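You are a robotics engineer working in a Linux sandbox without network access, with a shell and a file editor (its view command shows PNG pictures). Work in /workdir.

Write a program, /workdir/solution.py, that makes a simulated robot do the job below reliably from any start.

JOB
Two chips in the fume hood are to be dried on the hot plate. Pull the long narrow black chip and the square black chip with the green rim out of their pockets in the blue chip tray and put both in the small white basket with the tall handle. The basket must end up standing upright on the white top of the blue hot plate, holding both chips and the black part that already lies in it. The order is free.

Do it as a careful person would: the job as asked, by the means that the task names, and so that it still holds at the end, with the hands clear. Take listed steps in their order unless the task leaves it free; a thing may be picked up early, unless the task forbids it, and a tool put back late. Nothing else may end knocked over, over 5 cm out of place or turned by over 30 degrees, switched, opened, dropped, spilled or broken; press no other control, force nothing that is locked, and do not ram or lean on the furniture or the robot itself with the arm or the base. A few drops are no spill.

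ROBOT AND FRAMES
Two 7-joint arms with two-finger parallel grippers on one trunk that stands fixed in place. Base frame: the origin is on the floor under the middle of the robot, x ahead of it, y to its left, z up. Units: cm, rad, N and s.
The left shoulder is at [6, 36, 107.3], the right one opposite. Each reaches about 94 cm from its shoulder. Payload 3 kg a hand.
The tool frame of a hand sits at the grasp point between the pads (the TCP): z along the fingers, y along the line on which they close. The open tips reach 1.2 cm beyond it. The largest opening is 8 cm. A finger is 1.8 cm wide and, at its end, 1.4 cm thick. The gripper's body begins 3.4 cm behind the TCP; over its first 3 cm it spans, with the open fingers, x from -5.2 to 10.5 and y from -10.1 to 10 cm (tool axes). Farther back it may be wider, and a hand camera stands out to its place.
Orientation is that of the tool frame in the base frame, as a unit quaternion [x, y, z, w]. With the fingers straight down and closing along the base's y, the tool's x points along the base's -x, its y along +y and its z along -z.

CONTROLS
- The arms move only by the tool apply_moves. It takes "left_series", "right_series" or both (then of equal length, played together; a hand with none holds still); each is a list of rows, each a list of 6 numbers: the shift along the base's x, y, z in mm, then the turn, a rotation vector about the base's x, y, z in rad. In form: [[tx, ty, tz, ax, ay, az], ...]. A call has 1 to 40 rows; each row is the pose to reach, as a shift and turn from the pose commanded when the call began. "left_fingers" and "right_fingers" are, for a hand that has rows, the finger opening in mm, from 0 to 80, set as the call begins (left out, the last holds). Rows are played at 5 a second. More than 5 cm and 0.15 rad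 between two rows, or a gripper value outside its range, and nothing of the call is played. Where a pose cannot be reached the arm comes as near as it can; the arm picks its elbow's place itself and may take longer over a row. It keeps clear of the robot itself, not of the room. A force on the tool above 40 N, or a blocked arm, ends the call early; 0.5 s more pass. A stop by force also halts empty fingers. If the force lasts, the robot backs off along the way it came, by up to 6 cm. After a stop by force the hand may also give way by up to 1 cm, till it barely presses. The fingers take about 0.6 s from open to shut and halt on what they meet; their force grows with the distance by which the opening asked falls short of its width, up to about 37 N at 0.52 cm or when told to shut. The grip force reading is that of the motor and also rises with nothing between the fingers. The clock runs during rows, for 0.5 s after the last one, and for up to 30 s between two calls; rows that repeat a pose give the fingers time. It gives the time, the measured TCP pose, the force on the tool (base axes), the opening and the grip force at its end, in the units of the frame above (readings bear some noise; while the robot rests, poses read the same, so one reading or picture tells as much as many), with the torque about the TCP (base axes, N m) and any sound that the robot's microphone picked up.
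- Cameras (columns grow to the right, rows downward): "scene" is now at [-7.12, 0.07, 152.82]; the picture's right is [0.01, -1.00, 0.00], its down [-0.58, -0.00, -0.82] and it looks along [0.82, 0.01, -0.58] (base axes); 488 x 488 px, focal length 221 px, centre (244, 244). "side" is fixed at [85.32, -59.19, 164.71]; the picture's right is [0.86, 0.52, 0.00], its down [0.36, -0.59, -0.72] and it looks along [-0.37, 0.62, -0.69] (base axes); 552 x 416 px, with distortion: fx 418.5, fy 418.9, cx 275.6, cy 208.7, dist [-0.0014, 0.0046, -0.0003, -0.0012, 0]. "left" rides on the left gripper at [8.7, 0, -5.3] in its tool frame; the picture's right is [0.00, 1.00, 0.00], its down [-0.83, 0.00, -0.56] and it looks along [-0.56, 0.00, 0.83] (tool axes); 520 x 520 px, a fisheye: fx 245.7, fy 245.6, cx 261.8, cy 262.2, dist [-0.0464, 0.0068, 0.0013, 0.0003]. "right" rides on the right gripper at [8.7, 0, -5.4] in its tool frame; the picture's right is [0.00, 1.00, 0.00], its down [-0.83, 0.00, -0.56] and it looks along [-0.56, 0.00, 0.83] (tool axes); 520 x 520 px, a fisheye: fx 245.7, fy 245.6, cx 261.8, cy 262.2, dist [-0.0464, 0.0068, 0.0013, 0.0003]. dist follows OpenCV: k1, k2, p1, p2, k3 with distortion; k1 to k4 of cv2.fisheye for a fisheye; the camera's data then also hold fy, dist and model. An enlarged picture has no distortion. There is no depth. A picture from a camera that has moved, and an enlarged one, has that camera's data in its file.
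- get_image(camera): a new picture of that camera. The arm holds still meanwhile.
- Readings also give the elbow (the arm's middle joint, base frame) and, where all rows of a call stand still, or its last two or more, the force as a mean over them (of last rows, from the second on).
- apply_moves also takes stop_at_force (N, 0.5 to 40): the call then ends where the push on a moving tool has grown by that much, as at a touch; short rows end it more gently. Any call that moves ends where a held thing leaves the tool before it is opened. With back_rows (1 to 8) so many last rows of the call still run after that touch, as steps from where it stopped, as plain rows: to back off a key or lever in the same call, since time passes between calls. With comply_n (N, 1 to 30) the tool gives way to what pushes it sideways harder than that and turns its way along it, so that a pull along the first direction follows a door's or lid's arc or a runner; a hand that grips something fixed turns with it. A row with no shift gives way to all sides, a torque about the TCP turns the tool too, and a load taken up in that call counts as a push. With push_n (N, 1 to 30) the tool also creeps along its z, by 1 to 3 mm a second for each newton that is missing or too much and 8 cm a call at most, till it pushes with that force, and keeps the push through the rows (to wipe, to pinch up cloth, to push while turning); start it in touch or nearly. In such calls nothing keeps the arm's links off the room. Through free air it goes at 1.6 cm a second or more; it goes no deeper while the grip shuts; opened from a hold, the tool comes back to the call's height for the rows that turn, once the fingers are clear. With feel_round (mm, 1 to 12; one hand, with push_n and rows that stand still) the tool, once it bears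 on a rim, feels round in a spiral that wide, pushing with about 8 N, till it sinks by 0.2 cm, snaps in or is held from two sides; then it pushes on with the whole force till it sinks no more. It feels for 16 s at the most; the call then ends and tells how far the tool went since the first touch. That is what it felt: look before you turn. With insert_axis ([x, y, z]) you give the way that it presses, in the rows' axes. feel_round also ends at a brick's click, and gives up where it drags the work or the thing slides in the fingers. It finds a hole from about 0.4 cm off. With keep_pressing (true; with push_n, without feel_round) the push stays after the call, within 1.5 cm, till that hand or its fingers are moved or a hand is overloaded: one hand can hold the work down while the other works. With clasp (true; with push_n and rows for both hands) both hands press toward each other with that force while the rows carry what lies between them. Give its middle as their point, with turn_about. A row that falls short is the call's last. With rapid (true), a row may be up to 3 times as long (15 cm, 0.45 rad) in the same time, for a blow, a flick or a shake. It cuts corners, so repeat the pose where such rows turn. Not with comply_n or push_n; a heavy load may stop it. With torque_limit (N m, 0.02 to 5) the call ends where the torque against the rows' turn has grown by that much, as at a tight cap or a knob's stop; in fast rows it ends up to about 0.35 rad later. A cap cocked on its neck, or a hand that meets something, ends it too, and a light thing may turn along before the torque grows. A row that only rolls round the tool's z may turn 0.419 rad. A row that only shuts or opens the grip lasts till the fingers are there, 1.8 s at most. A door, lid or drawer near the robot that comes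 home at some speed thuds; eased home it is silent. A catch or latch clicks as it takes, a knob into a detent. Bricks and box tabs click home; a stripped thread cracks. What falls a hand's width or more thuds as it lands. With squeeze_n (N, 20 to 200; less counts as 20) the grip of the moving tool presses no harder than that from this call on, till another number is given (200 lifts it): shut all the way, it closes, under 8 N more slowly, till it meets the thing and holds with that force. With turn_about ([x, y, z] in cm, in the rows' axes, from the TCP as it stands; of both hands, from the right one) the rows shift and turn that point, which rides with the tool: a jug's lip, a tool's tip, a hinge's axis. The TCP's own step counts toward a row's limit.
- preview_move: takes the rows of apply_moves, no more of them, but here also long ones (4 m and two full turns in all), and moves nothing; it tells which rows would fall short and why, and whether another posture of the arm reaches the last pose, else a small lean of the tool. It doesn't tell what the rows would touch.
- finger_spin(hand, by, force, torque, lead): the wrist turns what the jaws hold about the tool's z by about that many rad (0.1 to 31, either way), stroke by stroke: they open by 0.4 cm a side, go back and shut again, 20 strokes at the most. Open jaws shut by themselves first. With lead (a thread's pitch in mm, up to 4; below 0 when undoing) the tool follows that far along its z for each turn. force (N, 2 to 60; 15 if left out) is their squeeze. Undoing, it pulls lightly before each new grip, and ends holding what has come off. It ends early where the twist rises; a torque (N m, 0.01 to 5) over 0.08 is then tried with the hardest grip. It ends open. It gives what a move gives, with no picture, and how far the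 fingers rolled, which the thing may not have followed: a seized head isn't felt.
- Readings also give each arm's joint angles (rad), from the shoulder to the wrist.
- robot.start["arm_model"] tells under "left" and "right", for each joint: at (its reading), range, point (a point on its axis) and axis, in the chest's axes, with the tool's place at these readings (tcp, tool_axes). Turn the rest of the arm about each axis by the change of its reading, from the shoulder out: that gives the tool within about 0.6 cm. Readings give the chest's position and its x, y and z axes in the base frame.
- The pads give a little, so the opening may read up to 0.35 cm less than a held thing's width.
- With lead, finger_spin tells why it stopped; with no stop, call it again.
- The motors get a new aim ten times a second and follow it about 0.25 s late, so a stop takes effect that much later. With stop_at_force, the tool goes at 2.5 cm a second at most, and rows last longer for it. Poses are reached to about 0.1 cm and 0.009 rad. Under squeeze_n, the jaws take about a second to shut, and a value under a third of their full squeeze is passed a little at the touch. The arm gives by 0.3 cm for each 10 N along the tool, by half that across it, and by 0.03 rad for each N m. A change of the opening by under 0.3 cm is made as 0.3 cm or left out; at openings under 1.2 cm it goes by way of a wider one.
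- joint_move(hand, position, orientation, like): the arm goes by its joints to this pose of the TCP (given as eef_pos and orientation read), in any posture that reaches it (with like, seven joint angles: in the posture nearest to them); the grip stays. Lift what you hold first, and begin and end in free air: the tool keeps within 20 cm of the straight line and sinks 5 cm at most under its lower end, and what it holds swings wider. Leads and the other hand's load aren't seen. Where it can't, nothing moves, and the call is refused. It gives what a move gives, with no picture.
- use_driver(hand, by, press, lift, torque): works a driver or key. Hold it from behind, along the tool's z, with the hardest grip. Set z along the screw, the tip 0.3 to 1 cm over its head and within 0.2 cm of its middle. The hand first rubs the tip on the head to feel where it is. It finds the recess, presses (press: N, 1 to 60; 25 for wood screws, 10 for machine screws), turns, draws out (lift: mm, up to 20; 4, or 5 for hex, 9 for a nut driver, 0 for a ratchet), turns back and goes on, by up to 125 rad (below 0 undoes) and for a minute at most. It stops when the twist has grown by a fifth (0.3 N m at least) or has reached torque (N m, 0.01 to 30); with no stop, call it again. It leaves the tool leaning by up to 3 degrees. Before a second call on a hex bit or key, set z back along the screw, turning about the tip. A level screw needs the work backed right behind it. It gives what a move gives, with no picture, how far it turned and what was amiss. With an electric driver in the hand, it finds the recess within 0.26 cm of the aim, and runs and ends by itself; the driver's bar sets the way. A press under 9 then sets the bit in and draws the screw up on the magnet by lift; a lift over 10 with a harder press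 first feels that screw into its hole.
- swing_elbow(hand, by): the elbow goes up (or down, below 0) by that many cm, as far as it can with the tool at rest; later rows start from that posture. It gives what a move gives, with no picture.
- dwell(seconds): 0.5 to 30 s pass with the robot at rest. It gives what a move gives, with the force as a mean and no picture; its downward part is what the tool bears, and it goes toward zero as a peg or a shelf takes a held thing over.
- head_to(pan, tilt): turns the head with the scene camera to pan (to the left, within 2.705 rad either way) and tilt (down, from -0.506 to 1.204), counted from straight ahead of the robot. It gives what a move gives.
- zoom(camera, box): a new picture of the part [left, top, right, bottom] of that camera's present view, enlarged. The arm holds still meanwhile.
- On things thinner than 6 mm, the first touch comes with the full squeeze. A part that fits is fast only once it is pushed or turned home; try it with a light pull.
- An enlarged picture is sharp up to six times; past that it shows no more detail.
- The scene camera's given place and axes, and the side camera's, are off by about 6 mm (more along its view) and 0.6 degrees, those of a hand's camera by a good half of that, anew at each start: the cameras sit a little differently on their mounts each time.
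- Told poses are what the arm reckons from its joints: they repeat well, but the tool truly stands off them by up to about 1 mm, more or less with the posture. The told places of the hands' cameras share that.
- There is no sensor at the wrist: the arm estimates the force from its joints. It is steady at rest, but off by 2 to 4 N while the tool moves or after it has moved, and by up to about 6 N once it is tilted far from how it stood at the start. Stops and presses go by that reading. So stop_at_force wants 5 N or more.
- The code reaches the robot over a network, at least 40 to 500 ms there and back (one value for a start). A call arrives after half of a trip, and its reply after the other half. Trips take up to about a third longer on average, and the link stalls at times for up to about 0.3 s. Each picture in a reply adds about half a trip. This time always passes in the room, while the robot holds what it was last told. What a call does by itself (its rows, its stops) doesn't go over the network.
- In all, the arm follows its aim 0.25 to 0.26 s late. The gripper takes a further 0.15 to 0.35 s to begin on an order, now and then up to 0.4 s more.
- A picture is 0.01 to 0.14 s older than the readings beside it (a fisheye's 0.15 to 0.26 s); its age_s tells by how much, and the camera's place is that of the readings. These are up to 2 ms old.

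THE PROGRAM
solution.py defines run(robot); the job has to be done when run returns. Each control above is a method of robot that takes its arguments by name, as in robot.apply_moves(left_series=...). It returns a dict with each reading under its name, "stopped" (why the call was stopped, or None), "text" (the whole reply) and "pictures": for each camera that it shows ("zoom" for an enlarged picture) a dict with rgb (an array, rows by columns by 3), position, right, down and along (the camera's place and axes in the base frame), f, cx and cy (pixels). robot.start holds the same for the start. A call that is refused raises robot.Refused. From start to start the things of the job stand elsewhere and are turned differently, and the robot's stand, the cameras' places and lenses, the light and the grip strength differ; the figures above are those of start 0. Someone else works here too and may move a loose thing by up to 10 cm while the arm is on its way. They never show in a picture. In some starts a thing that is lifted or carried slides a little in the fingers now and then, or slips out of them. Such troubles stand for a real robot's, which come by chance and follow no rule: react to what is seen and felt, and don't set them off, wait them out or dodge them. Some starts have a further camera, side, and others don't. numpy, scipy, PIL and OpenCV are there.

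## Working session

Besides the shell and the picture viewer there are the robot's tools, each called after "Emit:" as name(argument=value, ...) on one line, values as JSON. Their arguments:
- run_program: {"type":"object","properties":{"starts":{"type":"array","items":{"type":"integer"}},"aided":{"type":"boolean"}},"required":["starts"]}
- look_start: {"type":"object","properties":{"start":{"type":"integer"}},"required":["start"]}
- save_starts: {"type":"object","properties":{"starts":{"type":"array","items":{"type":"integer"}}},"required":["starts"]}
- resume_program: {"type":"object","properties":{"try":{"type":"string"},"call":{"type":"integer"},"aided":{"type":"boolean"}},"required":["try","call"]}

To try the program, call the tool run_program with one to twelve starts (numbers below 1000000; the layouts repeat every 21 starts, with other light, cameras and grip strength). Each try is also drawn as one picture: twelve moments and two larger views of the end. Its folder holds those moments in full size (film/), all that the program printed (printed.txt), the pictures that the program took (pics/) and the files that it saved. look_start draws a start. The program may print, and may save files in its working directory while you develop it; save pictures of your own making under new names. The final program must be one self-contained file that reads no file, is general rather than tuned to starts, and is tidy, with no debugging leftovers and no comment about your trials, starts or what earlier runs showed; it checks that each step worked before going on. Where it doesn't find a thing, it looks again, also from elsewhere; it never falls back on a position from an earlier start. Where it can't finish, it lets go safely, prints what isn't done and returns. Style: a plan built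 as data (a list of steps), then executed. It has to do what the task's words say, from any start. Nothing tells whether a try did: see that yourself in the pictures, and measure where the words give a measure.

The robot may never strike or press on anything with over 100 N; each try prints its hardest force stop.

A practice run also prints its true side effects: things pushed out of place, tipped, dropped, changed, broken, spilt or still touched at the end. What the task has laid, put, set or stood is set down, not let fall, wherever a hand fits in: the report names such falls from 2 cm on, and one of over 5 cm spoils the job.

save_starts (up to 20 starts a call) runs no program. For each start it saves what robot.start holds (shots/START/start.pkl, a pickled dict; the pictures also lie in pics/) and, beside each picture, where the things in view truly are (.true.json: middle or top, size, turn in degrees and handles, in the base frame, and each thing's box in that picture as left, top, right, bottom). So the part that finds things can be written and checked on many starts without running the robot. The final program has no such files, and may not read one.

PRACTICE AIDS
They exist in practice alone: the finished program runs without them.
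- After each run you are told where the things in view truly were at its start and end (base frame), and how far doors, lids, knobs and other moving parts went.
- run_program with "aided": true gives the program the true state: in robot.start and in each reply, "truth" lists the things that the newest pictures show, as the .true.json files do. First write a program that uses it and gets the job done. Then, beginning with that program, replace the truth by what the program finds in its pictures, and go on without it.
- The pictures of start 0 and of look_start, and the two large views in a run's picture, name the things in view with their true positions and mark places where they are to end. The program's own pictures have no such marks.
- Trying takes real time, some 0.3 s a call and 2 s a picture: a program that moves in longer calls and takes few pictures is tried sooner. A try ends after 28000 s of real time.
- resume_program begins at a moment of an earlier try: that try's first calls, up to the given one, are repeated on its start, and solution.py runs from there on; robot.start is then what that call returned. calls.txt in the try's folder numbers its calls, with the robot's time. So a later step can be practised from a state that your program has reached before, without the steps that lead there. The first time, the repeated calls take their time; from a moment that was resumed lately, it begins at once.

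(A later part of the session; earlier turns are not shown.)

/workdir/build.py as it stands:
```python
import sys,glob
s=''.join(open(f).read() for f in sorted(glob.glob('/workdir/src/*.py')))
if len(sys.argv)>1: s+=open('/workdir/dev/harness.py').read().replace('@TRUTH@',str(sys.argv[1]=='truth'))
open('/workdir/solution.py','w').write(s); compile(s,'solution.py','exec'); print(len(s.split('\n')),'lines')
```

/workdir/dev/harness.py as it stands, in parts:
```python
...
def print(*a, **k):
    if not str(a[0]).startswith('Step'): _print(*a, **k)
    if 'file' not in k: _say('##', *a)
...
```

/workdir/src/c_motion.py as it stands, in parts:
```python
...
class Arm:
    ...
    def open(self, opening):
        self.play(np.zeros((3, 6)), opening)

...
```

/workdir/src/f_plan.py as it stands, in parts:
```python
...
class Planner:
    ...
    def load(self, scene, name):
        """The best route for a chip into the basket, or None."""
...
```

```bash
cd /workdir && cat src/g_eyes.py src/h_job.py; cat dev/show.sh; ls runs | tail -5
```

```text
# ---------------------------------------------------------------- the cameras

def find(view, name, low, high, z, leniency=1.0):
    """The stand of the thing within a rectangle on the level z, or None."""
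    score, stand = SHAPES[name].search(view, low, high, z, 2)[0]
    if score < leniency * SHAPES[name].certain:
        return None
    return handle_side(view, stand) if name == BASKET else stand


def mounting_error(position, pairs, slack, precision):
    """The shift and twist of a camera that best explain pairs of points (as it saw them,
    as they are); slack tells how large both usually are, in cm and rad."""
    rows, misses = [np.diag(1 / np.repeat(slack, 3))], [np.zeros(6)]
    for seen, true in pairs:
        ray = seen - position
        across = (np.eye(3) - np.outer(ray, ray) / (ray @ ray)) / precision
        rows.append(across @ np.hstack([np.eye(3), -np.cross(np.eye(3), ray)]))
        misses.append(across @ (true - seen))
    return np.split(np.linalg.lstsq(np.vstack(rows), np.hstack(misses), rcond=None)[0], 2)


class HeadCamera:
    """Surveys the bench.  Its mounting error is worked out from a thing whose place a
    hand's camera has measured too."""

    def __init__(self, link):
        self.link = link
        link.call("head_to", pan=0.0, tilt=0.65)
        self.whole = View(link.call("get_image", camera="scene")["pictures"]["scene"])
        self.shift, self.twist = np.zeros(3), np.zeros(3)
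        self.aligned = False
        self.colour = None

    def enlarge(self, low, high):
        pixels = self.whole.project(corners(low, high))
        box = np.clip([*pixels.min(0), *pixels.max(0)], 0, len(self.whole.rgb)).astype(int).tolist()
        return View(self.link.call("zoom", camera="scene", box=box)["pictures"]["zoom"], self.shift, self.twist)

    def align(self, seen, true):
        self.shift, self.twist = mounting_error(self.whole.position, [(seen, true)], (0.7, 0.011), 0.1)
        self.aligned = True

    def sees_elsewhere(self, name, stand, arm):
        """Whether a thing shows, past the arm, at another place than its stand."""
        view = self.enlarge(stand[:3] - [20, 20, 0], stand[:3] + [20, 20, 0]).balance(self.colour)
        centres, radii = arm.model.balls(arm.read("joint angles")[None])
        for centre, radius in zip(centres[0], radii):
            view.hide(corners(centre - 0.7 * radius, centre + 0.7 * radius))
        found = find(view, name, stand[:2] - 11, stand[:2] + 11, stand[2], 1.1)
        return found is not None and apart(found, stand) > 2.5

    def confirm(self, name, hints, scene):
        """Enlarges the likeliest places in turn, till one of them shows the thing."""
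        for score, hint in sorted(hints, key=lambda entry: -entry[0]):
            if score < 0.2 or scene.covers(BASKET, hint):
                continue
            close = self.enlarge(hint[:3] - [8, 8, 0], hint[:3] + [8, 8, 16 * (name == BASKET)]).balance(self.colour)
            for other in {BASKET, SQUARE} & set(scene.stands):
                hide_thing(close, other, scene.stands[other], 0.1)
            stand = find(close, name, hint[:2] - 3, hint[:2] + 3, hint[2])
            if stand is not None:
                return stand
        return None

    def survey(self):
        wide = self.enlarge((40, -62, BENCH_Z), (105, 55, BENCH_Z))
        self.colour = wide.bench_colour((55, -40), (100, 30))
        scene = Scene(*bench_corners(wide.balance(self.colour)))
        low, high = scene.near + 2, np.minimum(scene.far - 2, (105, np.inf))
        plate = find(wide, PLATE, low, high, PLATE_Z)
        if plate is None:
            raise Setback("the hot plate is not to be seen")
        scene.stands[PLATE] = plate = np.array([*plate[:3], wrap(plate[3], 90)])
        on_plate = {name: SHAPES[name].search(wide, plate[:2] - 8, plate[:2] + 8, PLATE_Z, 1)
                    for name in (BASKET, SQUARE, LONG)}
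        hide_thing(wide, PLATE, plate, 1.0)
        tray = find(wide, TRAY, low, high, BENCH_Z)
        if tray is not None:
            scene.stands[TRAY] = tray
        for name, level in LEVELS.items():
            stand = self.confirm(name, on_plate[name] + SHAPES[name].search(wide, low, high, level), scene)
            if stand is not None:
                scene.stands[name] = stand
                hide_thing(wide, name, stand, 0.8 if name == BASKET else 0.0, 0)
        scene.clutter = find_clutter(wide, scene)
        return scene


class HandCamera:
    """Measures things from close by.  Its mounting error is worked out from where it
    sees the pads of the open fingers."""

    PADS = np.array([(0.27, -4.39, 0.15), (0.27, 4.39, 0.15)])     # the middles of their outlines, in tool axes

    def __init__(self, arm):
        self.arm = arm
        self.shift, self.twist = np.zeros(3), np.zeros(3)
        self.brightest = 0.0

    def picture(self):
        return self.arm.link.call("get_image", camera=self.arm.hand)["pictures"][self.arm.hand]

    def calibrate(self, picture):
        """The pads are what is dark in all pictures so far."""
        view, tcp, axes = View(picture), self.arm.read("eef_pos"), self.arm.axes
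        step = 0.05
        plane = grid((-3, -7.5), (3, 7.5), step, 0) @ turn([0, 1, 0], 1.0)
        grey, points = view.rgb.mean(2), tcp + plane @ axes.T
        self.brightest = np.fmax(self.brightest, grey / np.nanmedian(view.sample(grey, points)))
        dark = ndimage.binary_opening(view.sample(self.brightest, points) < 0.62, np.ones((9, 9)))
        blobs = []
        for pad in self.PADS:
            labels, _ = ndimage.label(dark & (plane[..., 1] / pad[1] > 0.4))
            blobs.append(plane[labels == np.bincount(labels[labels > 0], minlength=1).argmax()])
        smaller, larger = sorted(len(blob) * step ** 2 for blob in blobs)
        if smaller > 1.8 and larger < min(5.0, 1.3 * smaller):
            pairs = [(blob.mean(0), pad) for blob, pad in zip(blobs, self.PADS)]
            shift, twist = mounting_error(np.array(CAMERA), pairs, (0.4, 0.006), 0.03)
            if np.linalg.norm(shift) < 1.6:
                self.shift, self.twist = shift, twist

    def look(self, around):
        """A view without the hand in it, balanced on the bench round a point."""
        view = View(self.picture(), self.arm.axes @ self.shift, self.arm.axes @ self.twist)
        half = self.arm.opening / 2
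        parts = [((-2.1, -12, -4.5), (2.1, 12, -3.4))]
        for side in (-1, 1):
            parts += [((-0.9, side * (half - 0.2), -1), (0.9, side * (half + 1.5), TIP)),
                      ((-1.1, side * half, -3.4), (1.1, side * (half + 2.7), -1))]
        if self.arm.holding:
            parts.append(((-1.3, -half, 0.5), (3.3, half, 1.9)))
        for low, high in parts:
            view.hide(self.arm.pose[:3] + corners(low, high) @ self.arm.axes.T)
        return view.balance(view.bench_colour(np.subtract(around[:2], (12, 30)), np.add(around[:2], 30)))

    def measure(self, name, stand, scene, reach):
        """The stand of a thing within reach of where it is expected, or None."""
        view = self.look(stand)
        if name in (SQUARE, LONG):
            for other in {BASKET, SQUARE} & set(scene.stands) - {name}:
                hide_thing(view, other, scene.stands[other], 0.1)
        if stand[2] < PLATE_Z:
            hide_thing(view, PLATE, scene.stands[PLATE])
        return find(view, name, stand[:2] - reach, stand[:2] + reach, stand[2], 0.75 if reach < 8 else 1.0)


# ---------------------------------------------------------------- the job

class Job:
    """The robot at work: what it knows, and the things it can do."""

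    def __init__(self, robot):
        link = Link(robot)
        self.arms = {hand: Arm(link, hand) for hand in HANDS}
        self.cameras = {hand: HandCamera(arm) for hand, arm in self.arms.items()}
        for hand, camera in self.cameras.items():
            camera.calibrate(robot.start["pictures"][hand])
        self.head = HeadCamera(link)
        self.planner = Planner({hand: arm.model for hand, arm in self.arms.items()})
        self.scene, self.route = None, None
        self.references = itertools.cycle((SQUARE, LONG, SQUARE, BASKET))
        self.last_places = {}   # where each thing was last seen or held
        self.sightings = {}     # what only a hand's camera has seen
        self.searched = []      # where a hand's camera has looked for what is missing
        self.laid = set()       # the chips that were let go inside the basket
        self.least_readiness = 0.3

    # -- getting about

    def go(self, hand, joints, pose):
        """Travels to a pose.  While the fingers are wide open, each new place serves the camera's calibration."""
        arm, camera = self.arms[hand], self.cameras[hand]
        if self.scene is None:
            arm.back_out()
        else:
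            arm.travel(joints, pose, self.scene.room_for_travel(arm.model.side))
        if arm.opening > 7.9:
            camera.calibrate(camera.picture())

    def begin(self, route):
        """Brings the route's hand to its first pose."""
        if route is None:
            raise Setback("neither arm has a free way for this")
        self.route = route
        self.go(route.hand, route.joints, route.path[0])
        return self.arms[route.hand]

    def recover(self):
        """After a setback: frees the hand that was at work."""
        route, self.route = self.route, None
        if route is not None:
            self.planner.failed.append(route)
            with suppress(Setback):
                self.arms[route.hand].let_go()

    # -- looking

    def survey(self):
        """Takes both arms out of the way and finds everything anew."""
        self.route = None
        for hand, arm in self.arms.items():
            if not arm.resting:
                self.go(hand, arm.rest_joints, arm.rest_pose)
        self.scene = self.head.survey()
        self.scene.stands = {**self.sightings, **self.scene.stands}
        self.last_places.update(self.scene.stands)

    def align_head(self):
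        name = next(self.references)
        seen = self.scene.stand(name)
        self.scene.doubt = 2.5
        arm = self.begin(self.planner.inspect(self.scene, seen))
        true = self.cameras[arm.hand].measure(name, seen, self.scene, 6)
        if true is None:
            raise Setback(f"the {arm.hand} hand's camera does not find the {name}")
        self.survey()
        if apart(self.scene.stand(name), seen) > 0.7:
            raise Setback(f"the {name} has been moved")
        level = RIM_HEIGHT * (name == BASKET) * UP
        self.head.align(seen[:3] + level, true[:3] + level)

    @property
    def missing(self):
        return [name for name in (BASKET, SQUARE, LONG) if name not in {*self.scene.stands, *self.laid}]

    def search(self):
        """Looks with a hand's camera at the likeliest place that is not yet searched."""
        spots = [self.last_places[name] for name in (*self.missing, TRAY, BASKET) if name in self.last_places]
        spots += self.planner.free_spots(self.scene, 30)
        for x, y, *_ in spots:
            if all(apart((x, y), other) > 14 for other in self.searched):
                self.searched.append((x, y))
                arm = self.begin(self.planner.inspect(self.scene, (x, y, BENCH_Z)))
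                for name in self.missing:
                    found = self.cameras[arm.hand].measure(name, np.array([x, y, LEVELS[name], 0]), self.scene, 14)
                    if found is not None:
                        self.sightings[name] = self.scene.stands[name] = found
                return
        raise Setback("there is no place left to look at")

    def remeasure(self, arm, name):
        """The thing's exact stand, which must be about the expected one."""
        expected = self.scene.stands[name]
        self.sightings.pop(name, None)
        self.searched.clear()
        found = self.cameras[arm.hand].measure(name, expected, self.scene, 3)
        if found is not None:
            found[3] = expected[3] + wrap(found[3] - expected[3], SHAPES[name].period)
        if found is None or apart(found, expected) > 2.2 or abs(found[3] - expected[3]) > 20:
            raise Setback(f"the {name} is not where it was")
        return found

    def check_unmoved(self, arm, name):
        if self.head.sees_elsewhere(name, self.scene.stands[name], arm):
            raise Setback(f"the {name} has been moved")

    @staticmethod
    def check_hold(arm, name, width):
        if not width - 0.4 < arm.opening < width + 0.3:
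            raise Setback(f"the fingers do not hold the {name}")

    # -- the chips

    @staticmethod
    def stand_fingers(arm, hover, low, press):
        """Lowers the open fingers beside a chip till they stand on the tray or the bench."""
        arm.move(hover)
        if not arm.touch_down(low, 0.8, press):
            raise Setback("the fingers feel nothing beside the chip")

    def prop_up(self, arm, chip, heading):
        """The square chip stands only a millimetre proud of its pocket.  It is pinched with
        the pads' corners and laid with one end on the pocket's wall.  Gives its new stand."""
        grip = GRIPS[SQUARE]
        hover, low = pinch_path(chip, heading)
        self.stand_fingers(arm, hover, low, 0.8)
        pinch = arm.pose
        if pinch[2] > low[2] - 0.15:
            arm.grip(20)
            self.check_hold(arm, SQUARE, grip.width)
            arm.move(shifted(pinch, up=0.65), 0.3)
            arm.move(shifted(pinch, up=0.5, ahead=PROP_SHIFT), 0.4)
            self.check_hold(arm, SQUARE, grip.width)
            chip = np.array([*placed([*chip[:3], heading], [(PROP_SHIFT, 0, 0)])[0], chip[3]])
        arm.move(shifted(arm.pose, up=0.05), 0.4, opening=grip.opening)
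        arm.move(shifted(arm.pose, up=1.5), 0.8)
        return chip

    def take_chip(self, arm, name, heading):
        """Grips the chip with the finger tips just clear of the tray's ribs, and lifts it."""
        grip = GRIPS[name]
        arm.open(grip.opening)
        chip = self.remeasure(arm, name)
        heading += chip[3] - self.scene.stands[name][3]
        if name == SQUARE:
            chip = self.prop_up(arm, chip, heading)
        hover, low, lifted = pick_path(name, chip, heading)
        self.stand_fingers(arm, hover, low, -0.05)
        if name == LONG and BENCH_Z + 0.25 < arm.pose[2] - TIP < RIB_Z - 0.12:
            arm.move(at_height(arm.pose, RIB_Z + TIP + 0.05))
        arm.grip(20)
        self.check_hold(arm, name, grip.width)
        arm.move(shifted(arm.pose, up=1.2), 0.3)
        arm.move(lifted, 1.2)
        self.check_hold(arm, name, grip.width)

    def lay_chip(self, arm, name, heading):
        """Lowers the chip into the basket till it touches or the fingers fit no further, and lets go."""
        grip = GRIPS[name]
        basket = self.remeasure(arm, BASKET)
        _, hover, inside, _, clear = lay_path(name, basket, heading + basket[3] - self.scene.stands[BASKET][3])
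        arm.move(hover, 1.5)
        self.check_hold(arm, name, grip.width)
        self.laid.add(name)
        arm.touch_down(inside, 0.0, -0.05)
        if arm.holding and arm.pose[2] > inside[2] + 1.6:
            self.laid.discard(name)
            raise Setback(f"the {name} does not go into the basket")
        arm.open(grip.width + 0.5)
        arm.move(hover, 0.8)
        arm.move(clear)

    def load(self, name):
        route = self.planner.load(self.scene, name)
        arm = self.begin(route)
        self.take_chip(arm, name, route.path[0, 3])
        self.laid.discard(name)
        self.check_unmoved(arm, BASKET)
        for pose in route.path[-7:-4]:
            try:
                arm.move(pose, 2.0)
            finally:
                self.last_places[name] = arm.pose
        self.lay_chip(arm, name, route.path[-1, 3])

    def chip_inside(self, name):
        return name in self.laid and name not in self.scene.stands

    # -- the basket

    def carry(self, route):
        """Takes the basket by its handle and sets it down at the route's goal."""
        arm = self.begin(route)
        goal, side, tilt, swing = route.choice
        width = 2.4 if side % 180 == 0 else 0.9
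        arm.open(width + 3.5)
        basket = self.remeasure(arm, BASKET)
        path = np.array(carry_path(basket, goal, side, tilt, swing - basket[3] + self.scene.stands[BASKET][3]))
        path[:, 3] += 360 * np.round((route.path[0, 3] - path[0, 3]) / 360)
        near, grip, lifted, between, raised, above, end, off, clear = path[1:]
        arm.move(near, 1.5)
        arm.move(grip, 1.0)
        arm.grip(200)
        self.check_hold(arm, BASKET, width)
        try:
            arm.move(lifted, 0.6)
            arm.move(between, 1.8)
            if goal[2] == PLATE_Z:
                self.check_unmoved(arm, PLATE)
            arm.move(raised, 1.8)
            arm.move(above, 1.8)
            if not arm.touch_down(end, 1.0):
                raise Setback("the basket finds nothing to stand on")
        except Setback:
            if not arm.holding:
                self.scene = self.scene.with_stand(BASKET, self.dropped_stand(arm, side))
            raise
        arm.open(width + 3.5)
        self.scene = self.scene.with_stand(BASKET, goal)
        arm.move(off, 1.2)
        arm.move(clear)

    def dropped_stand(self, arm, side):
        """Where the basket stands if it has slipped straight down out of the hand."""
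        yaw = arm.pose[3] - side
        x, y, _ = arm.pose[:3] - yawed(yaw) @ TAB
        return x, y, PLATE_Z if self.scene.covers(PLATE, (x, y)) else BENCH_Z, yaw

    def basket_ready(self):
        if BASKET not in self.scene.stands or self.basket_on_plate() and not self.scene.loose_chips:
            return True
        return self.planner.readiness(self.scene) > self.least_readiness

    def restand_basket(self):
        self.least_readiness = 0.0
        self.carry(self.planner.restand(self.scene, self.planner.readiness(self.scene)))

    def deliver_basket(self):
        self.carry(self.planner.deliver(self.scene))

    def basket_on_plate(self):
        basket, plate = self.scene.stands.get(BASKET), self.scene.stands[PLATE]
        return basket is not None and basket[2] == PLATE_Z and np.abs(basket[:2] - plate[:2]).max() < 4.0


@dataclass(frozen=True)
class Step:
    title: str
    is_done: Callable[[Job], bool]
    act: Callable[[Job], None]
    attempts: int
    asked_for: bool = True


PLAN = [
    Step("check the head's camera against a hand's", lambda job: job.head.aligned, Job.align_head, 4, False),
    Step("look closer for what is missing", lambda job: not job.missing, Job.search, 8, False),
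    Step("stand the basket within easy reach", Job.basket_ready, Job.restand_basket, 6, False),
    Step("lay the long chip in the basket", lambda job: job.chip_inside(LONG), lambda job: job.load(LONG), 7),
    Step("lay the square chip in the basket", lambda job: job.chip_inside(SQUARE), lambda job: job.load(SQUARE), 8),
    Step("stand the basket on the hot plate", Job.basket_on_plate, Job.deliver_basket, 6),
]


def run(robot):
    """Looks, carries out the first step of the plan that is not done, and looks again."""
    job, attempts, failed_looks = Job(robot), Counter(), 0
    while failed_looks < 5:
        step = None
        try:
            job.survey()
            step = next((step for step in PLAN if attempts[step] < step.attempts and not step.is_done(job)), None)
            if step is None:
                break
            attempts[step] += 1
            print("Step:", step.title)
            step.act(job)
        except Setback as setback:
            print("Setback:", setback)
            failed_looks += step is None
            job.recover()
    undone = [step.title for step in PLAN if step.asked_for and not (job.scene and step.is_done(job))]
    print("Not done: " + "; ".join(undone) if undone else "Done: the basket stands on the hot plate with both chips.")
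#!/bin/bash
# show.sh run [pattern-to-keep]
grep -E "^##|route|measure|survey|stopped${2:+|$2}" runs/$1/dev.log | sed 's/; the commanded.*//; s/np.float64//g; s/array//g' | cut -c1-${W:-230}
018_start48
018_start49
018_start50
018_start51
018_start52
```

```bash
cd /workdir && python3 build.py log
```

```text
1412 lines
```

Emit:
run_program(starts=[44,45,53], aided=true)

```text
start 44: the program ran to its end; ended at 270 s after 159 calls; force stops 0; side effects: none; picture: runs/019_start44/film.png
truly, at the start (base frame, cm): long chip middle [53.0, -20.4, 88.5], turned -77.0 degrees; dipping basket middle [69.8, -14.4, 95.2], turned -98.0 degrees; ball grid chip middle [47.5, -21.0, 88.1], turned -90.0 degrees; blue hot plate top top [60.0, 12.0, 97.0], turned -90.0 degrees
truly, at the end (base frame, cm): long chip middle [59.8, 12.2, 99.2], turned -65.0 degrees; dipping basket middle [59.9, 12.0, 104.7], turned -68.0 degrees; ball grid chip middle [59.6, 12.1, 99.8], turned -159.0 degrees; blue hot plate top top [60.0, 12.0, 97.0], turned -90.0 degrees; blue hot plate plug middle [34.8, 52.4, 103.0], turned -90.0 degrees; first fume hood nitrogen valve middle [34.8, 65.6, 118.0], turned to 0.0 degrees (shut 0.0, open 90.0); first fume hood water valve middle [34.8, 65.6, 127.0], turned to 0.0 degrees (shut 0.0, open 90.0); blue hot plate cord middle [44.0, 38.3, 89.6]; blue hot plate power switch middle [47.2, 19.4, 92.5], turned to -13.0 degrees (shut -13.0, open 13.0)
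truly, parts that move: first fume hood nitrogen valve turns from 0 (shut) to 90 (open) degrees: 0 at the start, 0 to 0 on the way, 0 at the end; first fume hood water valve turns from 0 (shut) to 90 (open) degrees: 0 at the start, 0 to 0 on the way, 0 at the end; blue hot plate power switch turns from -13 (shut) to 13 (open) degrees: -13 at the start, -13 to -13 on the way, -13 at the end; blue hot plate heat dial turns from 0 (shut) to 240 (open) degrees: 0 at the start, 0 to 0 on the way, 0 at the end; second fume hood right socket flap turns from 0 (shut) to 120 (open) degrees: 0 at the start, 0 to 0 on the way, 0 at the end
Done: the basket stands on the hot plate with both chips.

start 45: the program ran to its end; ended at 234 s after 166 calls; force stops 0; side effects: none; picture: runs/019_start45/film.png
truly, at the start (base frame, cm): long chip middle [58.2, -21.2, 88.3], turned -67.0 degrees; dipping basket middle [77.5, -32.6, 95.2], turned -124.0 degrees; ball grid chip middle [57.5, -26.0, 88.1], turned -90.0 degrees; blue hot plate top top [70.0, 7.0, 97.0], turned -90.0 degrees; chip tray middle [60.0, -21.0, 87.8], turned -90.0 degrees; blue hot plate heat dial middle [56.7, 0.6, 92.2], turned to 0.0 degrees (shut 0.0, open 240.0)
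truly, at the end (base frame, cm): long chip middle [69.0, 7.4, 99.2], turned 108.0 degrees; dipping basket middle [69.3, 6.4, 104.7], turned -93.0 degrees; ball grid chip middle [69.1, 7.2, 99.8], turned 106.0 degrees; blue hot plate top top [70.0, 7.0, 97.0], turned -90.0 degrees; blue hot plate plug middle [44.8, 47.4, 103.0], turned -90.0 degrees; first fume hood nitrogen valve middle [44.8, 60.6, 118.0], turned to 0.0 degrees (shut 0.0, open 90.0); first fume hood water valve middle [44.8, 60.6, 127.0], turned to 0.0 degrees (shut 0.0, open 90.0); blue hot plate cord middle [54.0, 33.3, 89.6]; second fume hood socket switch middle [44.0, 47.4, 152.5], turned to 13.0 degrees (shut -13.0, open 13.0)
truly, parts that move: blue hot plate heat dial turns from 0 (shut) to 240 (open) degrees: 0 at the start, 0 to 0 on the way, 0 at the end; first fume hood nitrogen valve turns from 0 (shut) to 90 (open) degrees: 0 at the start, 0 to 0 on the way, 0 at the end; first fume hood water valve turns from 0 (shut) to 90 (open) degrees: 0 at the start, 0 to 0 on the way, 0 at the end; blue hot plate power switch turns from -13 (shut) to 13 (open) degrees: -13 at the start, -13 to -13 on the way, -13 at the end; second fume hood socket switch turns from -13 (shut) to 13 (open) degrees: 13 at the start, 13 to 13 on the way, 13 at the end
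Done: the basket stands on the hot plate with both chips.

start 53: the program ran to its end; ended at 279 s after 192 calls; force stops 0; side effects: none; picture: runs/019_start53/film.png
truly, at the start (base frame, cm): long chip middle [53.1, -15.9, 88.5], turned 172.0 degrees; dipping basket middle [68.6, -33.8, 95.2], turned -165.0 degrees; ball grid chip middle [52.5, -21.0, 88.1], turned -90.0 degrees; blue hot plate top top [65.0, 12.0, 97.0], turned -90.0 degrees; blue hot plate heat dial middle [51.7, 5.6, 92.2], turned to 0.0 degrees (shut 0.0, open 240.0); blue hot plate power switch middle [52.2, 19.4, 92.5], turned to -13.0 degrees (shut -13.0, open 13.0)
truly, at the end (base frame, cm): long chip middle [64.2, 12.3, 99.2], turned 171.0 degrees; dipping basket middle [64.6, 12.2, 104.7], turned 11.0 degrees; ball grid chip middle [64.7, 12.2, 99.8], turned -10.0 degrees; blue hot plate top top [65.0, 12.0, 97.0], turned -90.0 degrees; blue hot plate cord middle [49.0, 38.3, 89.6]; blue hot plate power switch middle [52.2, 19.4, 92.5], turned to -13.0 degrees (shut -13.0, open 13.0)
truly, parts that move: blue hot plate heat dial turns from 0 (shut) to 240 (open) degrees: 0 at the start, 0 to 0 on the way, 0 at the end; blue hot plate power switch turns from -13 (shut) to 13 (open) degrees: -13 at the start, -13 to -13 on the way, -13 at the end; first fume hood nitrogen valve turns from 0 (shut) to 90 (open) degrees: 0 at the start, 0 to 0 on the way, 0 at the end; first fume hood water valve turns from 0 (shut) to 90 (open) degrees: 0 at the start, 0 to 0 on the way, 0 at the end; second fume hood right socket flap turns from 0 (shut) to 120 (open) degrees: 0 at the start, 0 to 0 on the way, 0 at the end
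Done: the basket stands on the hot plate with both chips.
```

```bash
cd /workdir; for s in 44 45 53; do echo == $s; W=260 dev/show.sh 019_start$s; done
```

```text
== 44
    survey {'hot ': ([59.4, 11.9, 97.0, 0.4], [-0.6, -0.1, 0]), 'tray': ([49.8, -16.2, 87.5, 1.1], None), 'bask': ([69.7, -14.7, 87.5, -97.9], [-0.1, -0.4, 0]), 'squa': ([47.2, -21.3, 87.9, 0.4], [-0.3, -0.3, 0]), 'long': ([53.1, -20.8, 87.9, 98.6], [0.1, -0.4
## Step: check the head's camera against a hand's
    route left (0, 0, 10, 17) margin 1.00 [ 0.83  0.69  0.09  1.25 -0.06  1.2   0.91] cpu 3
    measure left square chip found [ 47.52 -21.02  87.9    0.  ] ERR [ 0.02 -0.02  0.  ]
    survey {'hot ': ([59.4, 11.9, 97.0, 0.4], [-0.6, -0.1, 0]), 'tray': ([49.9, -16.3, 87.5, 0.8], None), 'bask': ([69.7, -14.7, 87.5, -98.2], [-0.1, -0.4, 0]), 'squa': ([47.2, -21.3, 87.9, 0.4], [-0.3, -0.3, 0]), 'long': ([53.1, -20.8, 87.9, 97.9], [0.1, -0.4
    survey {'hot ': ([59.7, 12.3, 97.0, 0.4], [-0.3, 0.3, 0]), 'tray': ([50.2, -15.9, 87.5, 0.8], None), 'bask': ([70.1, -14.3, 87.5, -97.9], [0.3, -0.0, 0]), 'squa': ([47.5, -21.0, 87.9, 1.1], [-0.0, -0.0, 1]), 'long': ([53.4, -20.5, 87.9, 98.2], [0.4, -0.1, 
## Step: lay the long chip in the basket
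    route left (180, 0, True) margin 0.87 [ 0.59  0.97  0.61  0.93 -0.51  1.37 -0.34] cpu 13
    measure left long chip found [ 52.97 -20.39  87.9  102.36] ERR [-0.03  0.01 -0.64]
    measure left basket found [ 69.75 -14.3   87.5   81.75] ERR [-0.06  0.   -0.25]
    survey {'hot ': ([59.7, 12.3, 97.0, 0.4], [-0.3, 0.3, 0]), 'tray': ([50.1, -15.9, 87.5, 0.4], None), 'bask': ([70.1, -14.3, 87.5, -98.2], [0.3, -0.0, 0]), 'squa': ([47.5, -21.0, 87.9, 0.4], [0.0, -0.0, 0])}
## Step: lay the square chip in the basket
    route left (0, 0, False) margin 1.00 [ 0.44  0.79  0.66  1.28 -0.48  1.23  1.12] cpu 24
    measure left square chip found [ 47.5  -21.07  87.9   -0.36] ERR [-0.   -0.07 -0.36]
    measure left basket found [ 69.68 -14.25  87.5  -97.5 ] ERR [-0.14  0.05  0.5 ]
  109 apply l t=180.8 [69.67, -14.31, 93.29] F [-1.6, -2.4, 1.0] w 3.39 g 21.9 {'stop_at_force': 8} stopped in row 8 (left hand): the force on the tool changed by as much as was asked
    survey {'hot ': ([59.7, 12.3, 97.0, 0.4], [-0.3, 0.3, 0]), 'tray': ([50.2, -16.4, 87.5, 1.1], None), 'bask': ([70.2, -14.3, 87.5, -98.2], [0.3, -0.0, 0])}
## Step: stand the basket on the hot plate
    route right (([ 59.75,  12.3 ,  97.  , -68.25]), 180, 50, (30.0)) margin 1.00 [-1.13  0.94  1.5   1.91 -0.15  0.79 -1.19] cpu 32
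    measure right basket found [ 69.77 -14.17  87.5  -98.25] ERR [-0.04  0.13 -0.25]
    survey {'hot ': ([59.7, 12.2, 97.0, 0.0], [-0.3, 0.2, 0]), 'tray': ([50.2, -16.3, 87.5, 1.1], None), 'bask': ([60.1, 12.3, 97.0, -67.9], [0.2, 0.2, 0])}
## Done: the basket stands on the hot plate with both chips.
== 45
    survey {'hot ': ([69.3, 7.3, 97.0, -0.4], [-0.7, 0.3, 0]), 'tray': ([60.2, -20.5, 87.5, 0.0], None), 'bask': ([77.3, -31.8, 87.5, -123.4], [-0.3, 0.7, 1]), 'squa': ([57.5, -25.5, 87.9, 0.4], [0.0, 0.5, 0]), 'long': ([58.3, -20.7, 87.9, 109.9], [0.1, 0.5, -
## Step: check the head's camera against a hand's
    route right (0, 0, 10, 17) margin 0.95 [ 0.85  0.24 -0.7   2.04  0.19  0.93  0.05] cpu 3
    measure right square chip found [ 57.57 -26.01  87.9    0.36] ERR [ 0.07 -0.01  0.36]
    survey {'hot ': ([69.3, 6.9, 97.0, 0.4], [-0.7, -0.1, 0]), 'tray': ([60.2, -20.5, 87.5, 0.0], None), 'bask': ([77.3, -31.8, 87.5, -123.4], [-0.3, 0.7, 1]), 'squa': ([57.5, -25.5, 87.9, 0.0], [-0.0, 0.5, 0]), 'long': ([58.3, -20.7, 87.9, 109.9], [0.1, 0.5, 
    survey {'hot ': ([69.4, 6.5, 97.0, 0.4], [-0.6, -0.5, 0]), 'tray': ([60.3, -21.0, 87.5, 0.0], None), 'bask': ([77.4, -32.4, 87.5, -123.4], [-0.1, 0.1, 1]), 'squa': ([57.6, -26.0, 87.9, -0.4], [0.1, -0.0, 0]), 'long': ([58.4, -21.2, 87.9, 112.5], [0.2, 0.0,
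## Step: lay the long chip in the basket
    route right (0, 20, False) margin 1.00 [ 1.1   0.12 -0.75  2.2   0.11  0.85 -1.68] cpu 12
    measure right long chip found [ 58.28 -21.42  87.9  115.86] ERR [ 0.08 -0.22  2.86]
    measure right basket found [  77.55  -32.47   87.5  -123.39] ERR [-0.01  0.04  0.61]
    survey {'hot ': ([69.4, 6.5, 97.0, 0.0], [-0.6, -0.5, 0]), 'tray': ([60.3, -21.1, 87.5, 0.4], None), 'bask': ([77.4, -32.4, 87.5, -123.8], [-0.2, 0.1, 0]), 'squa': ([57.6, -26.0, 87.9, 1.1], [0.0, 0.1, 0])}
## Step: lay the square chip in the basket
    route right (90, 20, False) margin 1.00 [ 1.03  0.11 -0.75  2.22  0.1   0.85 -1.38] cpu 19
    measure right square chip found [ 57.59 -26.03  87.9    1.86] ERR [-0.01  0.07  0.86]
    measure right basket found [ 77.55 -32.55  87.5   55.89] ERR [-0.01 -0.03 -0.11]
    survey {'hot ': ([69.4, 6.5, 97.0, 0.4], [-0.6, -0.5, 0]), 'tray': ([60.6, -21.0, 87.5, 1.1], None), 'bask': ([77.5, -32.3, 87.5, -123.4], [-0.1, 0.2, 1])}
## Step: stand the basket on the hot plate
    route right (([ 69.4 ,   6.5 ,  97.  , -93.36]), 180, 50, (30.0)) margin 0.90 [-1.34  0.93  1.46  1.9  -0.23  0.63 -1.01] cpu 26
    measure right basket found [  77.63  -32.45   87.5  -124.11] ERR [ 0.07  0.07 -0.11]
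    survey {'hot ': ([69.4, 6.5, 97.0, 0.0], [-0.6, -0.5, 0]), 'tray': ([60.6, -21.1, 87.5, 0.8], None), 'bask': ([69.1, 6.1, 97.0, -93.4], [-0.2, -0.4, 0])}
## Done: the basket stands on the hot plate with both chips.
== 53
    survey {'hot ': ([65.2, 11.2, 97.0, -0.4], [0.2, -0.8, 0]), 'tray': ([55.8, -17.0, 87.5, 0.4], None), 'bask': ([69.9, -35.2, 87.5, -165.0], [1.2, -1.4, 0]), 'squa': ([53.2, -22.0, 87.9, 0.0], [0.7, -1.0, 0]), 'long': ([53.8, -16.9, 87.9, 172.5], [0.7, -1.0
## Step: check the head's camera against a hand's
    route left (40, 0, 10, 17) margin 1.00 [ 0.76  0.73  0.08  1.19 -0.06  1.22  1.54] cpu 3
    measure left square chip found [ 52.51 -20.93  87.9   -0.36] ERR [ 0.01  0.07 -0.36]
    survey {'hot ': ([65.2, 11.2, 97.0, -0.4], [0.2, -0.8, 0]), 'tray': ([56.0, -16.9, 87.5, -0.4], None), 'bask': ([69.9, -35.2, 87.5, -165.0], [1.2, -1.4, 0]), 'squa': ([53.2, -22.0, 87.9, 0.0], [0.7, -1.0, 0]), 'long': ([53.9, -16.9, 87.9, 172.5], [0.8, -1.
    survey {'hot ': ([64.6, 12.1, 97.0, -0.4], [-0.4, 0.1, 0]), 'tray': ([55.3, -15.9, 87.5, -0.4], None), 'bask': ([69.0, -33.8, 87.5, -164.6], [0.3, -0.0, 0]), 'squa': ([52.5, -21.0, 87.9, 0.0], [0.0, 0.0, 0]), 'long': ([53.2, -15.9, 87.9, 172.9], [0.1, 0.0,
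## Step: stand the basket within easy reach
    route right (([ 52.5 , -32.  ,  87.5 , -17.54]), 180, 35, (147.10439847364228)) margin 1.00 [-1.91  0.4   1.89  2.4  -0.53  0.32  0.08] cpu 15
    measure right basket found [  68.6   -33.85   87.5  -164.64] ERR [-0.1  -0.08  0.36]
    survey {'hot ': ([64.6, 12.1, 97.0, -0.4], [-0.4, 0.1, 0]), 'tray': ([55.3, -15.9, 87.5, 0.0], None), 'bask': ([52.6, -32.1, 87.5, -17.6], [0.2, -0.2, -1]), 'squa': ([52.5, -21.0, 87.9, -0.4], [0.0, 0.0, 0]), 'long': ([53.2, -15.9, 87.9, 172.5], [0.1, 0.0,
## Step: lay the long chip in the basket
    route left (180, -20, False) margin 1.00 [ 0.73  0.69  0.09  1.3  -0.06  1.16  0.69] cpu 22
    measure left long chip found [ 53.24 -15.92  87.9  172.89] ERR [ 0.14 -0.02  0.89]
    measure left basket found [ 52.33 -31.95  87.5  -17.25] ERR [-0.08  0.02 -0.25]
    survey {'hot ': ([64.6, 12.1, 97.0, -0.4], [-0.4, 0.1, 0]), 'tray': ([55.2, -16.0, 87.5, 0.4], None), 'bask': ([52.6, -32.0, 87.5, -18.8], [0.2, -0.1, -2]), 'squa': ([52.5, -21.0, 87.9, 0.4], [0.0, 0.0, 0])}
## Step: lay the square chip in the basket
    route left (270, -20, False) margin 0.58 [ 0.73  0.91  0.38  0.95 -0.31  1.32 -0.52] cpu 31
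    measure left square chip found [ 52.44 -20.91  87.9    1.11] ERR [-0.06  0.09  1.11]
    measure left basket found [ 52.35 -31.93  87.5  -17.61] ERR [-0.05  0.04 -0.61]
    survey {'hot ': ([64.6, 12.1, 97.0, -0.4], [-0.4, 0.1, 0]), 'tray': ([55.0, -15.9, 87.5, -0.4], None), 'bask': ([52.6, -32.1, 87.5, -18.8], [0.2, -0.1, -2])}
## Step: stand the basket on the hot plate
    route right (([64.55, 12.15, 97.  , 11.25]), 90, 50, (30.0)) margin 1.00 [-1.94  0.98  1.85  2.44 -0.13  0.77 -1.23] cpu 39
    measure right basket found [ 52.25 -32.02  87.5  -16.86] ERR [-0.15 -0.05  0.14]
    survey {'hot ': ([64.6, 12.1, 97.0, -0.4], [-0.4, 0.1, 0]), 'tray': ([55.0, -15.9, 87.5, -0.4], None), 'bask': ([64.6, 12.2, 97.0, 12.4], [0.1, -0.0, 1])}
## Done: the basket stands on the hot plate with both chips.
```

View /workdir/runs/019_start44/film.png

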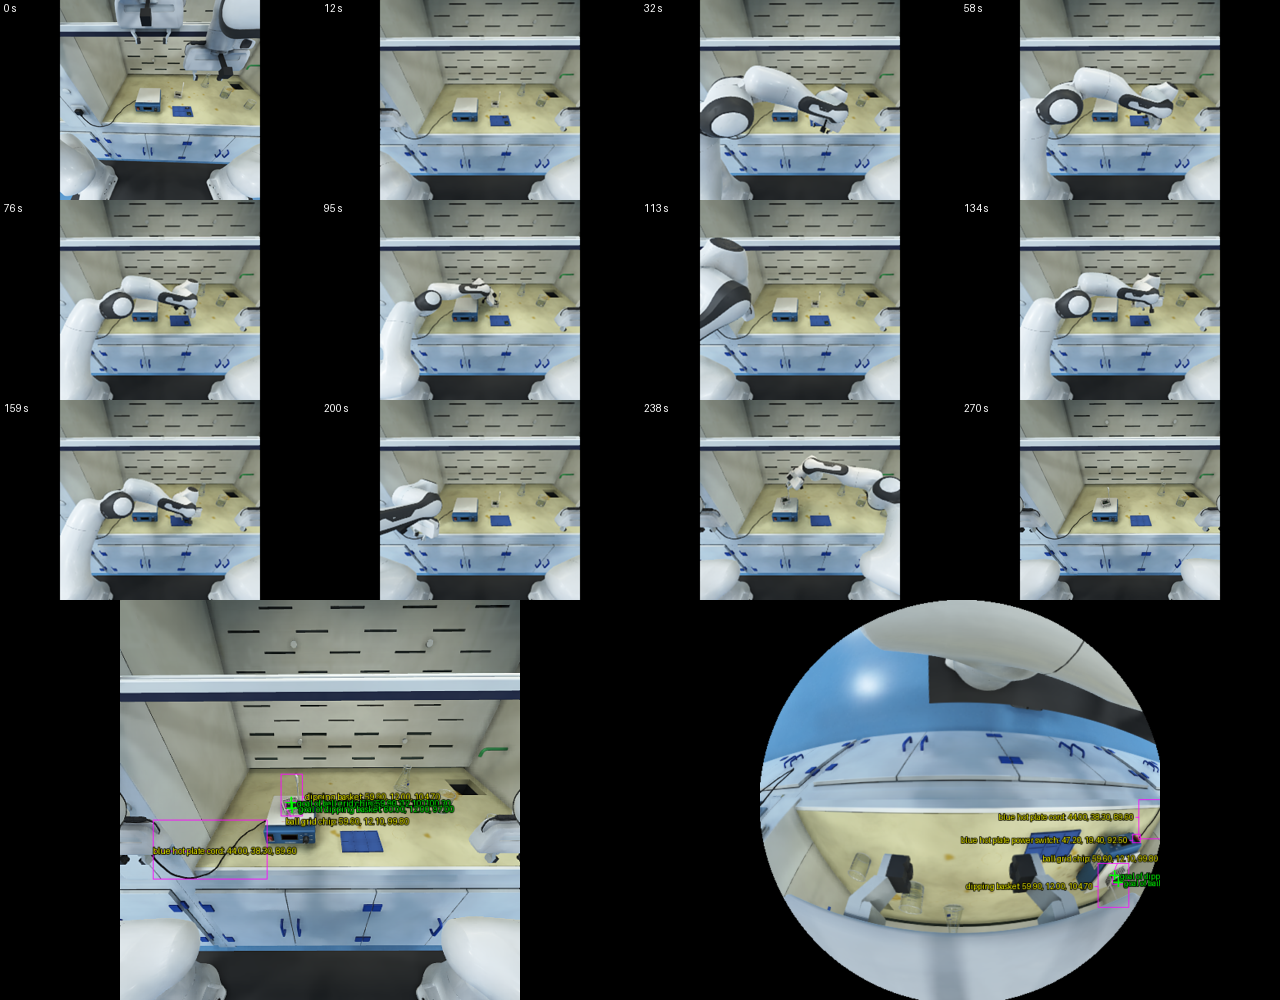

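```bash
cd /workdir && ls runs/019_start44 | tr '\n' ' '; ls runs/019_start44/film runs/019_start44/pics | tr '\n' ' '; grep truth runs/019_start44/dev.log | tail -20; python3 - <<'E'
import pickle,glob
p=pickle.load(open(sorted(glob.glob('/workdir/runs/019_start44/p*.pkl'))[-1],'rb'))
for k,v in p['truth'].items(): print(k,v)
E
```

```text
calls.txt dev.log film film.png p002.pkl p005.pkl p008.pkl p009.pkl p010.pkl p011.pkl p012.pkl p018.pkl p019.pkl p025.pkl p026.pkl p027.pkl p028.pkl p029.pkl p030.pkl p031.pkl p032.pkl p033.pkl p039.pkl p041.pkl p050.pkl p054.pkl p070.pkl p071.pkl p072.pkl p073.pkl p074.pkl p075.pkl p082.pkl p102.pkl p107.pkl p120.pkl p121.pkl p122.pkl p123.pkl p124.pkl p125.pkl p131.pkl p133.pkl p139.pkl p156.pkl p157.pkl p158.pkl p159.pkl pics printed.txt solution.py start.pkl runs/019_start44/film: 00_0s.png 01_12s.png 02_32s.png 03_58s.png 04_76s.png 05_95s.png 06_113s.png 07_134s.png 08_159s.png 09_200s.png 10_238s.png 11_270s.png  runs/019_start44/pics: 000_left.json 000_left.png 000_right.json 000_right.png 000_scene.json 000_scene.png 000_side.json 000_side.png 002_scene.json 002_scene.png 006_left.json 006_left.png 009_right.json 009_right.png 010_zoom.json 010_zoom.png 012_zoom.json 012_zoom.png 013_zoom.json 013_zoom.png 014_zoom.json 014_zoom.png 022_left.json 022_left.png 023_left.json 023_left.png 031_left.json 031_left.png 032_zoom.json 032_zoom.png 033_zoom.json 033_zoom.png 034_zoom.json 034_zoom.png 035_zoom.json 035_zoom.png 037_zoom.json 037_zoom.png 038_zoom.json 038_zoom.png 039_zoom.json 039_zoom.png 040_zoom.json 040_zoom.png 048_left.json 048_left.png 050_left.json 050_left.png 062_zoom.json 062_zoom.png 067_left.json 067_left.png 088_zoom.json 088_zoom.png 089_zoom.json 089_zoom.png 090_zoom.json 090_zoom.png 091_zoom.json 091_zoom.png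 092_zoom.json 092_zoom.png 094_zoom.json 094_zoom.png 103_left.json 103_left.png 126_zoom.json 126_zoom.png 132_left.json 132_left.png 148_zoom.json 148_zoom.png 149_zoom.json 149_zoom.png 150_zoom.json 150_zoom.png 151_zoom.json 151_zoom.png 152_zoom.json 152_zoom.png 153_zoom.json 153_zoom.png 160_right.json 160_right.png 162_right.json 162_right.png 169_zoom.json 169_zoom.png 189_zoom.json 189_zoom.png 190_zoom.json 190_zoom.png 191_zoom.json 191_zoom.png 192_zoom.json 192_zoom.png       truth long chip [59.8, 12.3, 99.6] -64.0 tilt 0
      truth dipping basket [59.9, 12.1, 105.1] -68.0 tilt 0
      truth ball grid chip [59.6, 12.2, 100.2] -158.0 tilt 0
      truth power module [59.9, 12.1, 98.5] -68.0 tilt 0
      truth long chip [59.8, 12.3, 99.4] -64.0 tilt 0
      truth dipping basket [59.9, 12.1, 105.0] -68.0 tilt 0
      truth ball grid chip [59.6, 12.2, 100.1] -158.0 tilt 0
      truth power module [59.9, 12.1, 98.3] -68.0 tilt 0
      truth long chip [59.8, 12.3, 99.3] -64.0 tilt 0
      truth dipping basket [59.9, 12.1, 104.8] -68.0 tilt 0
      truth ball grid chip [59.6, 12.2, 99.9] -158.0 tilt 0
      truth power module [59.8, 12.1, 98.1] -68.0 tilt 0
      truth long chip [59.8, 12.3, 99.2] -65.0 tilt 0
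      truth dipping basket [59.9, 12.0, 104.8] -68.0 tilt 0
      truth power module [59.9, 12.1, 98.1] -68.0 tilt 0
      truth long chip [59.8, 12.2, 99.3] -64.0 tilt 0
      truth ball grid chip [59.6, 12.1, 99.9] -158.0 tilt 0
      truth long chip [59.8, 12.2, 99.2] -65.0 tilt 0
      truth dipping basket [59.9, 12.0, 104.7] -68.0 tilt 0
      truth ball grid chip [59.6, 12.1, 99.8] -159.0 tilt 0
long chip {'name': 'long chip', 'centre': [59.8, 12.2, 99.2], 'size': [3.7, 1.4, 0.8], 'yaw': -65.0, 'tilt': 0, 'foot_top_z': [98.8, 99.6]}
dipping basket {'name': 'dipping basket', 'centre': [59.9, 12.0, 104.7], 'size': [7.2, 7.0, 15.5], 'yaw': -68.0, 'tilt': 0, 'foot_top_z': [97.0, 112.5]}
ball grid chip {'name': 'ball grid chip', 'centre': [59.6, 12.1, 99.8], 'size': [3.5, 3.5, 0.4], 'yaw': -159.0, 'tilt': 0, 'foot_top_z': [99.6, 100.0]}
blue hot plate top {'name': 'blue hot plate top', 'top': [60.0, 12.0, 97.0], 'size': [17.6, 17.6], 'yaw': -90.0}
blue hot plate plug {'name': 'blue hot plate plug', 'centre': [34.8, 52.4, 103.0], 'size': [3.6, 4.0, 4.3], 'yaw': -90.0, 'tilt': 90, 'foot_top_z': [101.0, 105.0]}
first fume hood nitrogen valve {'name': 'first fume hood nitrogen valve', 'centre': [34.8, 65.6, 118.0], 'handles': [[34.4, 65.6, 118.0]], 'moves': 'turns', 'axis': [1.0, 0.0, 0.0], 'pivot': [36.0, 65.6, 118.0], 'now': 0.0, 'shut_open': [0.0, 90.0]}
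first fume hood water valve {'name': 'first fume hood water valve', 'centre': [34.8, 65.6, 127.0], 'handles': [[34.4, 65.6, 127.0]], 'moves': 'turns', 'axis': [1.0, 0.0, 0.0], 'pivot': [36.0, 65.6, 127.0], 'now': 0.0, 'shut_open': [0.0, 90.0]}
blue hot plate cord {'name': 'blue hot plate cord', 'centre': [44.0, 38.3, 89.6], 'corners': [[62.0, 22.1, 90.0], [33.9, 52.7, 98.6], [32.5, 48.8, 91.3], [62.0, 22.1, 90.0]], 'top_z': 100.0}
blue hot plate power switch {'name': 'blue hot plate power switch', 'centre': [47.2, 19.4, 92.5], 'handles': [[46.8, 19.4, 92.4]], 'moves': 'turns', 'axis': [0.0, 1.0, 0.0], 'pivot': [47.3, 19.4, 92.5], 'now': -13.0, 'shut_open': [-13.0, 13.0]}
blue hot plate heat dial {'name': 'blue hot plate heat dial', 'centre': [46.7, 5.6, 92.2], 'handles': [[46.4, 5.6, 92.2]], 'moves': 'turns', 'axis': [1.0, 0.0, 0.0], 'pivot': [48.0, 5.6, 92.2], 'now': 0.0, 'shut_open': [0.0, 240.0]}
blue hot plate {'name': 'blue hot plate', 'centre': [59.0, 12.0, 92.2], 'size': [20.0, 22.0, 9.5], 'yaw': -90.0, 'tilt': 0, 'foot_top_z': [87.5, 97.0]}
chip tray {'name': 'chip tray', 'centre': [50.0, -16.4, 87.8], 'size': [16.0, 11.0, 0.7], 'yaw': -90.0, 'tilt': 0, 'foot_top_z': [87.5, 88.2]}
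power module {'name': 'power module', 'centre': [59.9, 12.1, 98.1], 'size': [4.8, 3.2, 1.4], 'yaw': -68.0, 'tilt': 0, 'foot_top_z': [97.4, 98.8]}
beaker {'name': 'beaker', 'centre': [56.0, -72.0, 91.1], 'size': [5.8, 5.5, 7.2], 'yaw': -60.0, 'tilt': 0, 'foot_top_z': [87.5, 94.7]}
conical flask {'name': 'conical flask', 'centre': [88.0, -45.0, 94.5], 'size': [8.2, 8.2, 14.0], 'yaw': -90.0, 'tilt': 0, 'foot_top_z': [87.5, 101.5]}
second fume hood right socket flap {'name': 'second fume hood right socket flap', 'centre': [34.5, -99.4, 103.0], 'handles': [[34.4, -99.4, 99.5]], 'moves': 'turns', 'axis': [0.0, 1.0, 0.0], 'pivot': [34.5, -99.4, 106.9], 'now': 0.0, 'shut_open': [0.0, 120.0]}
```

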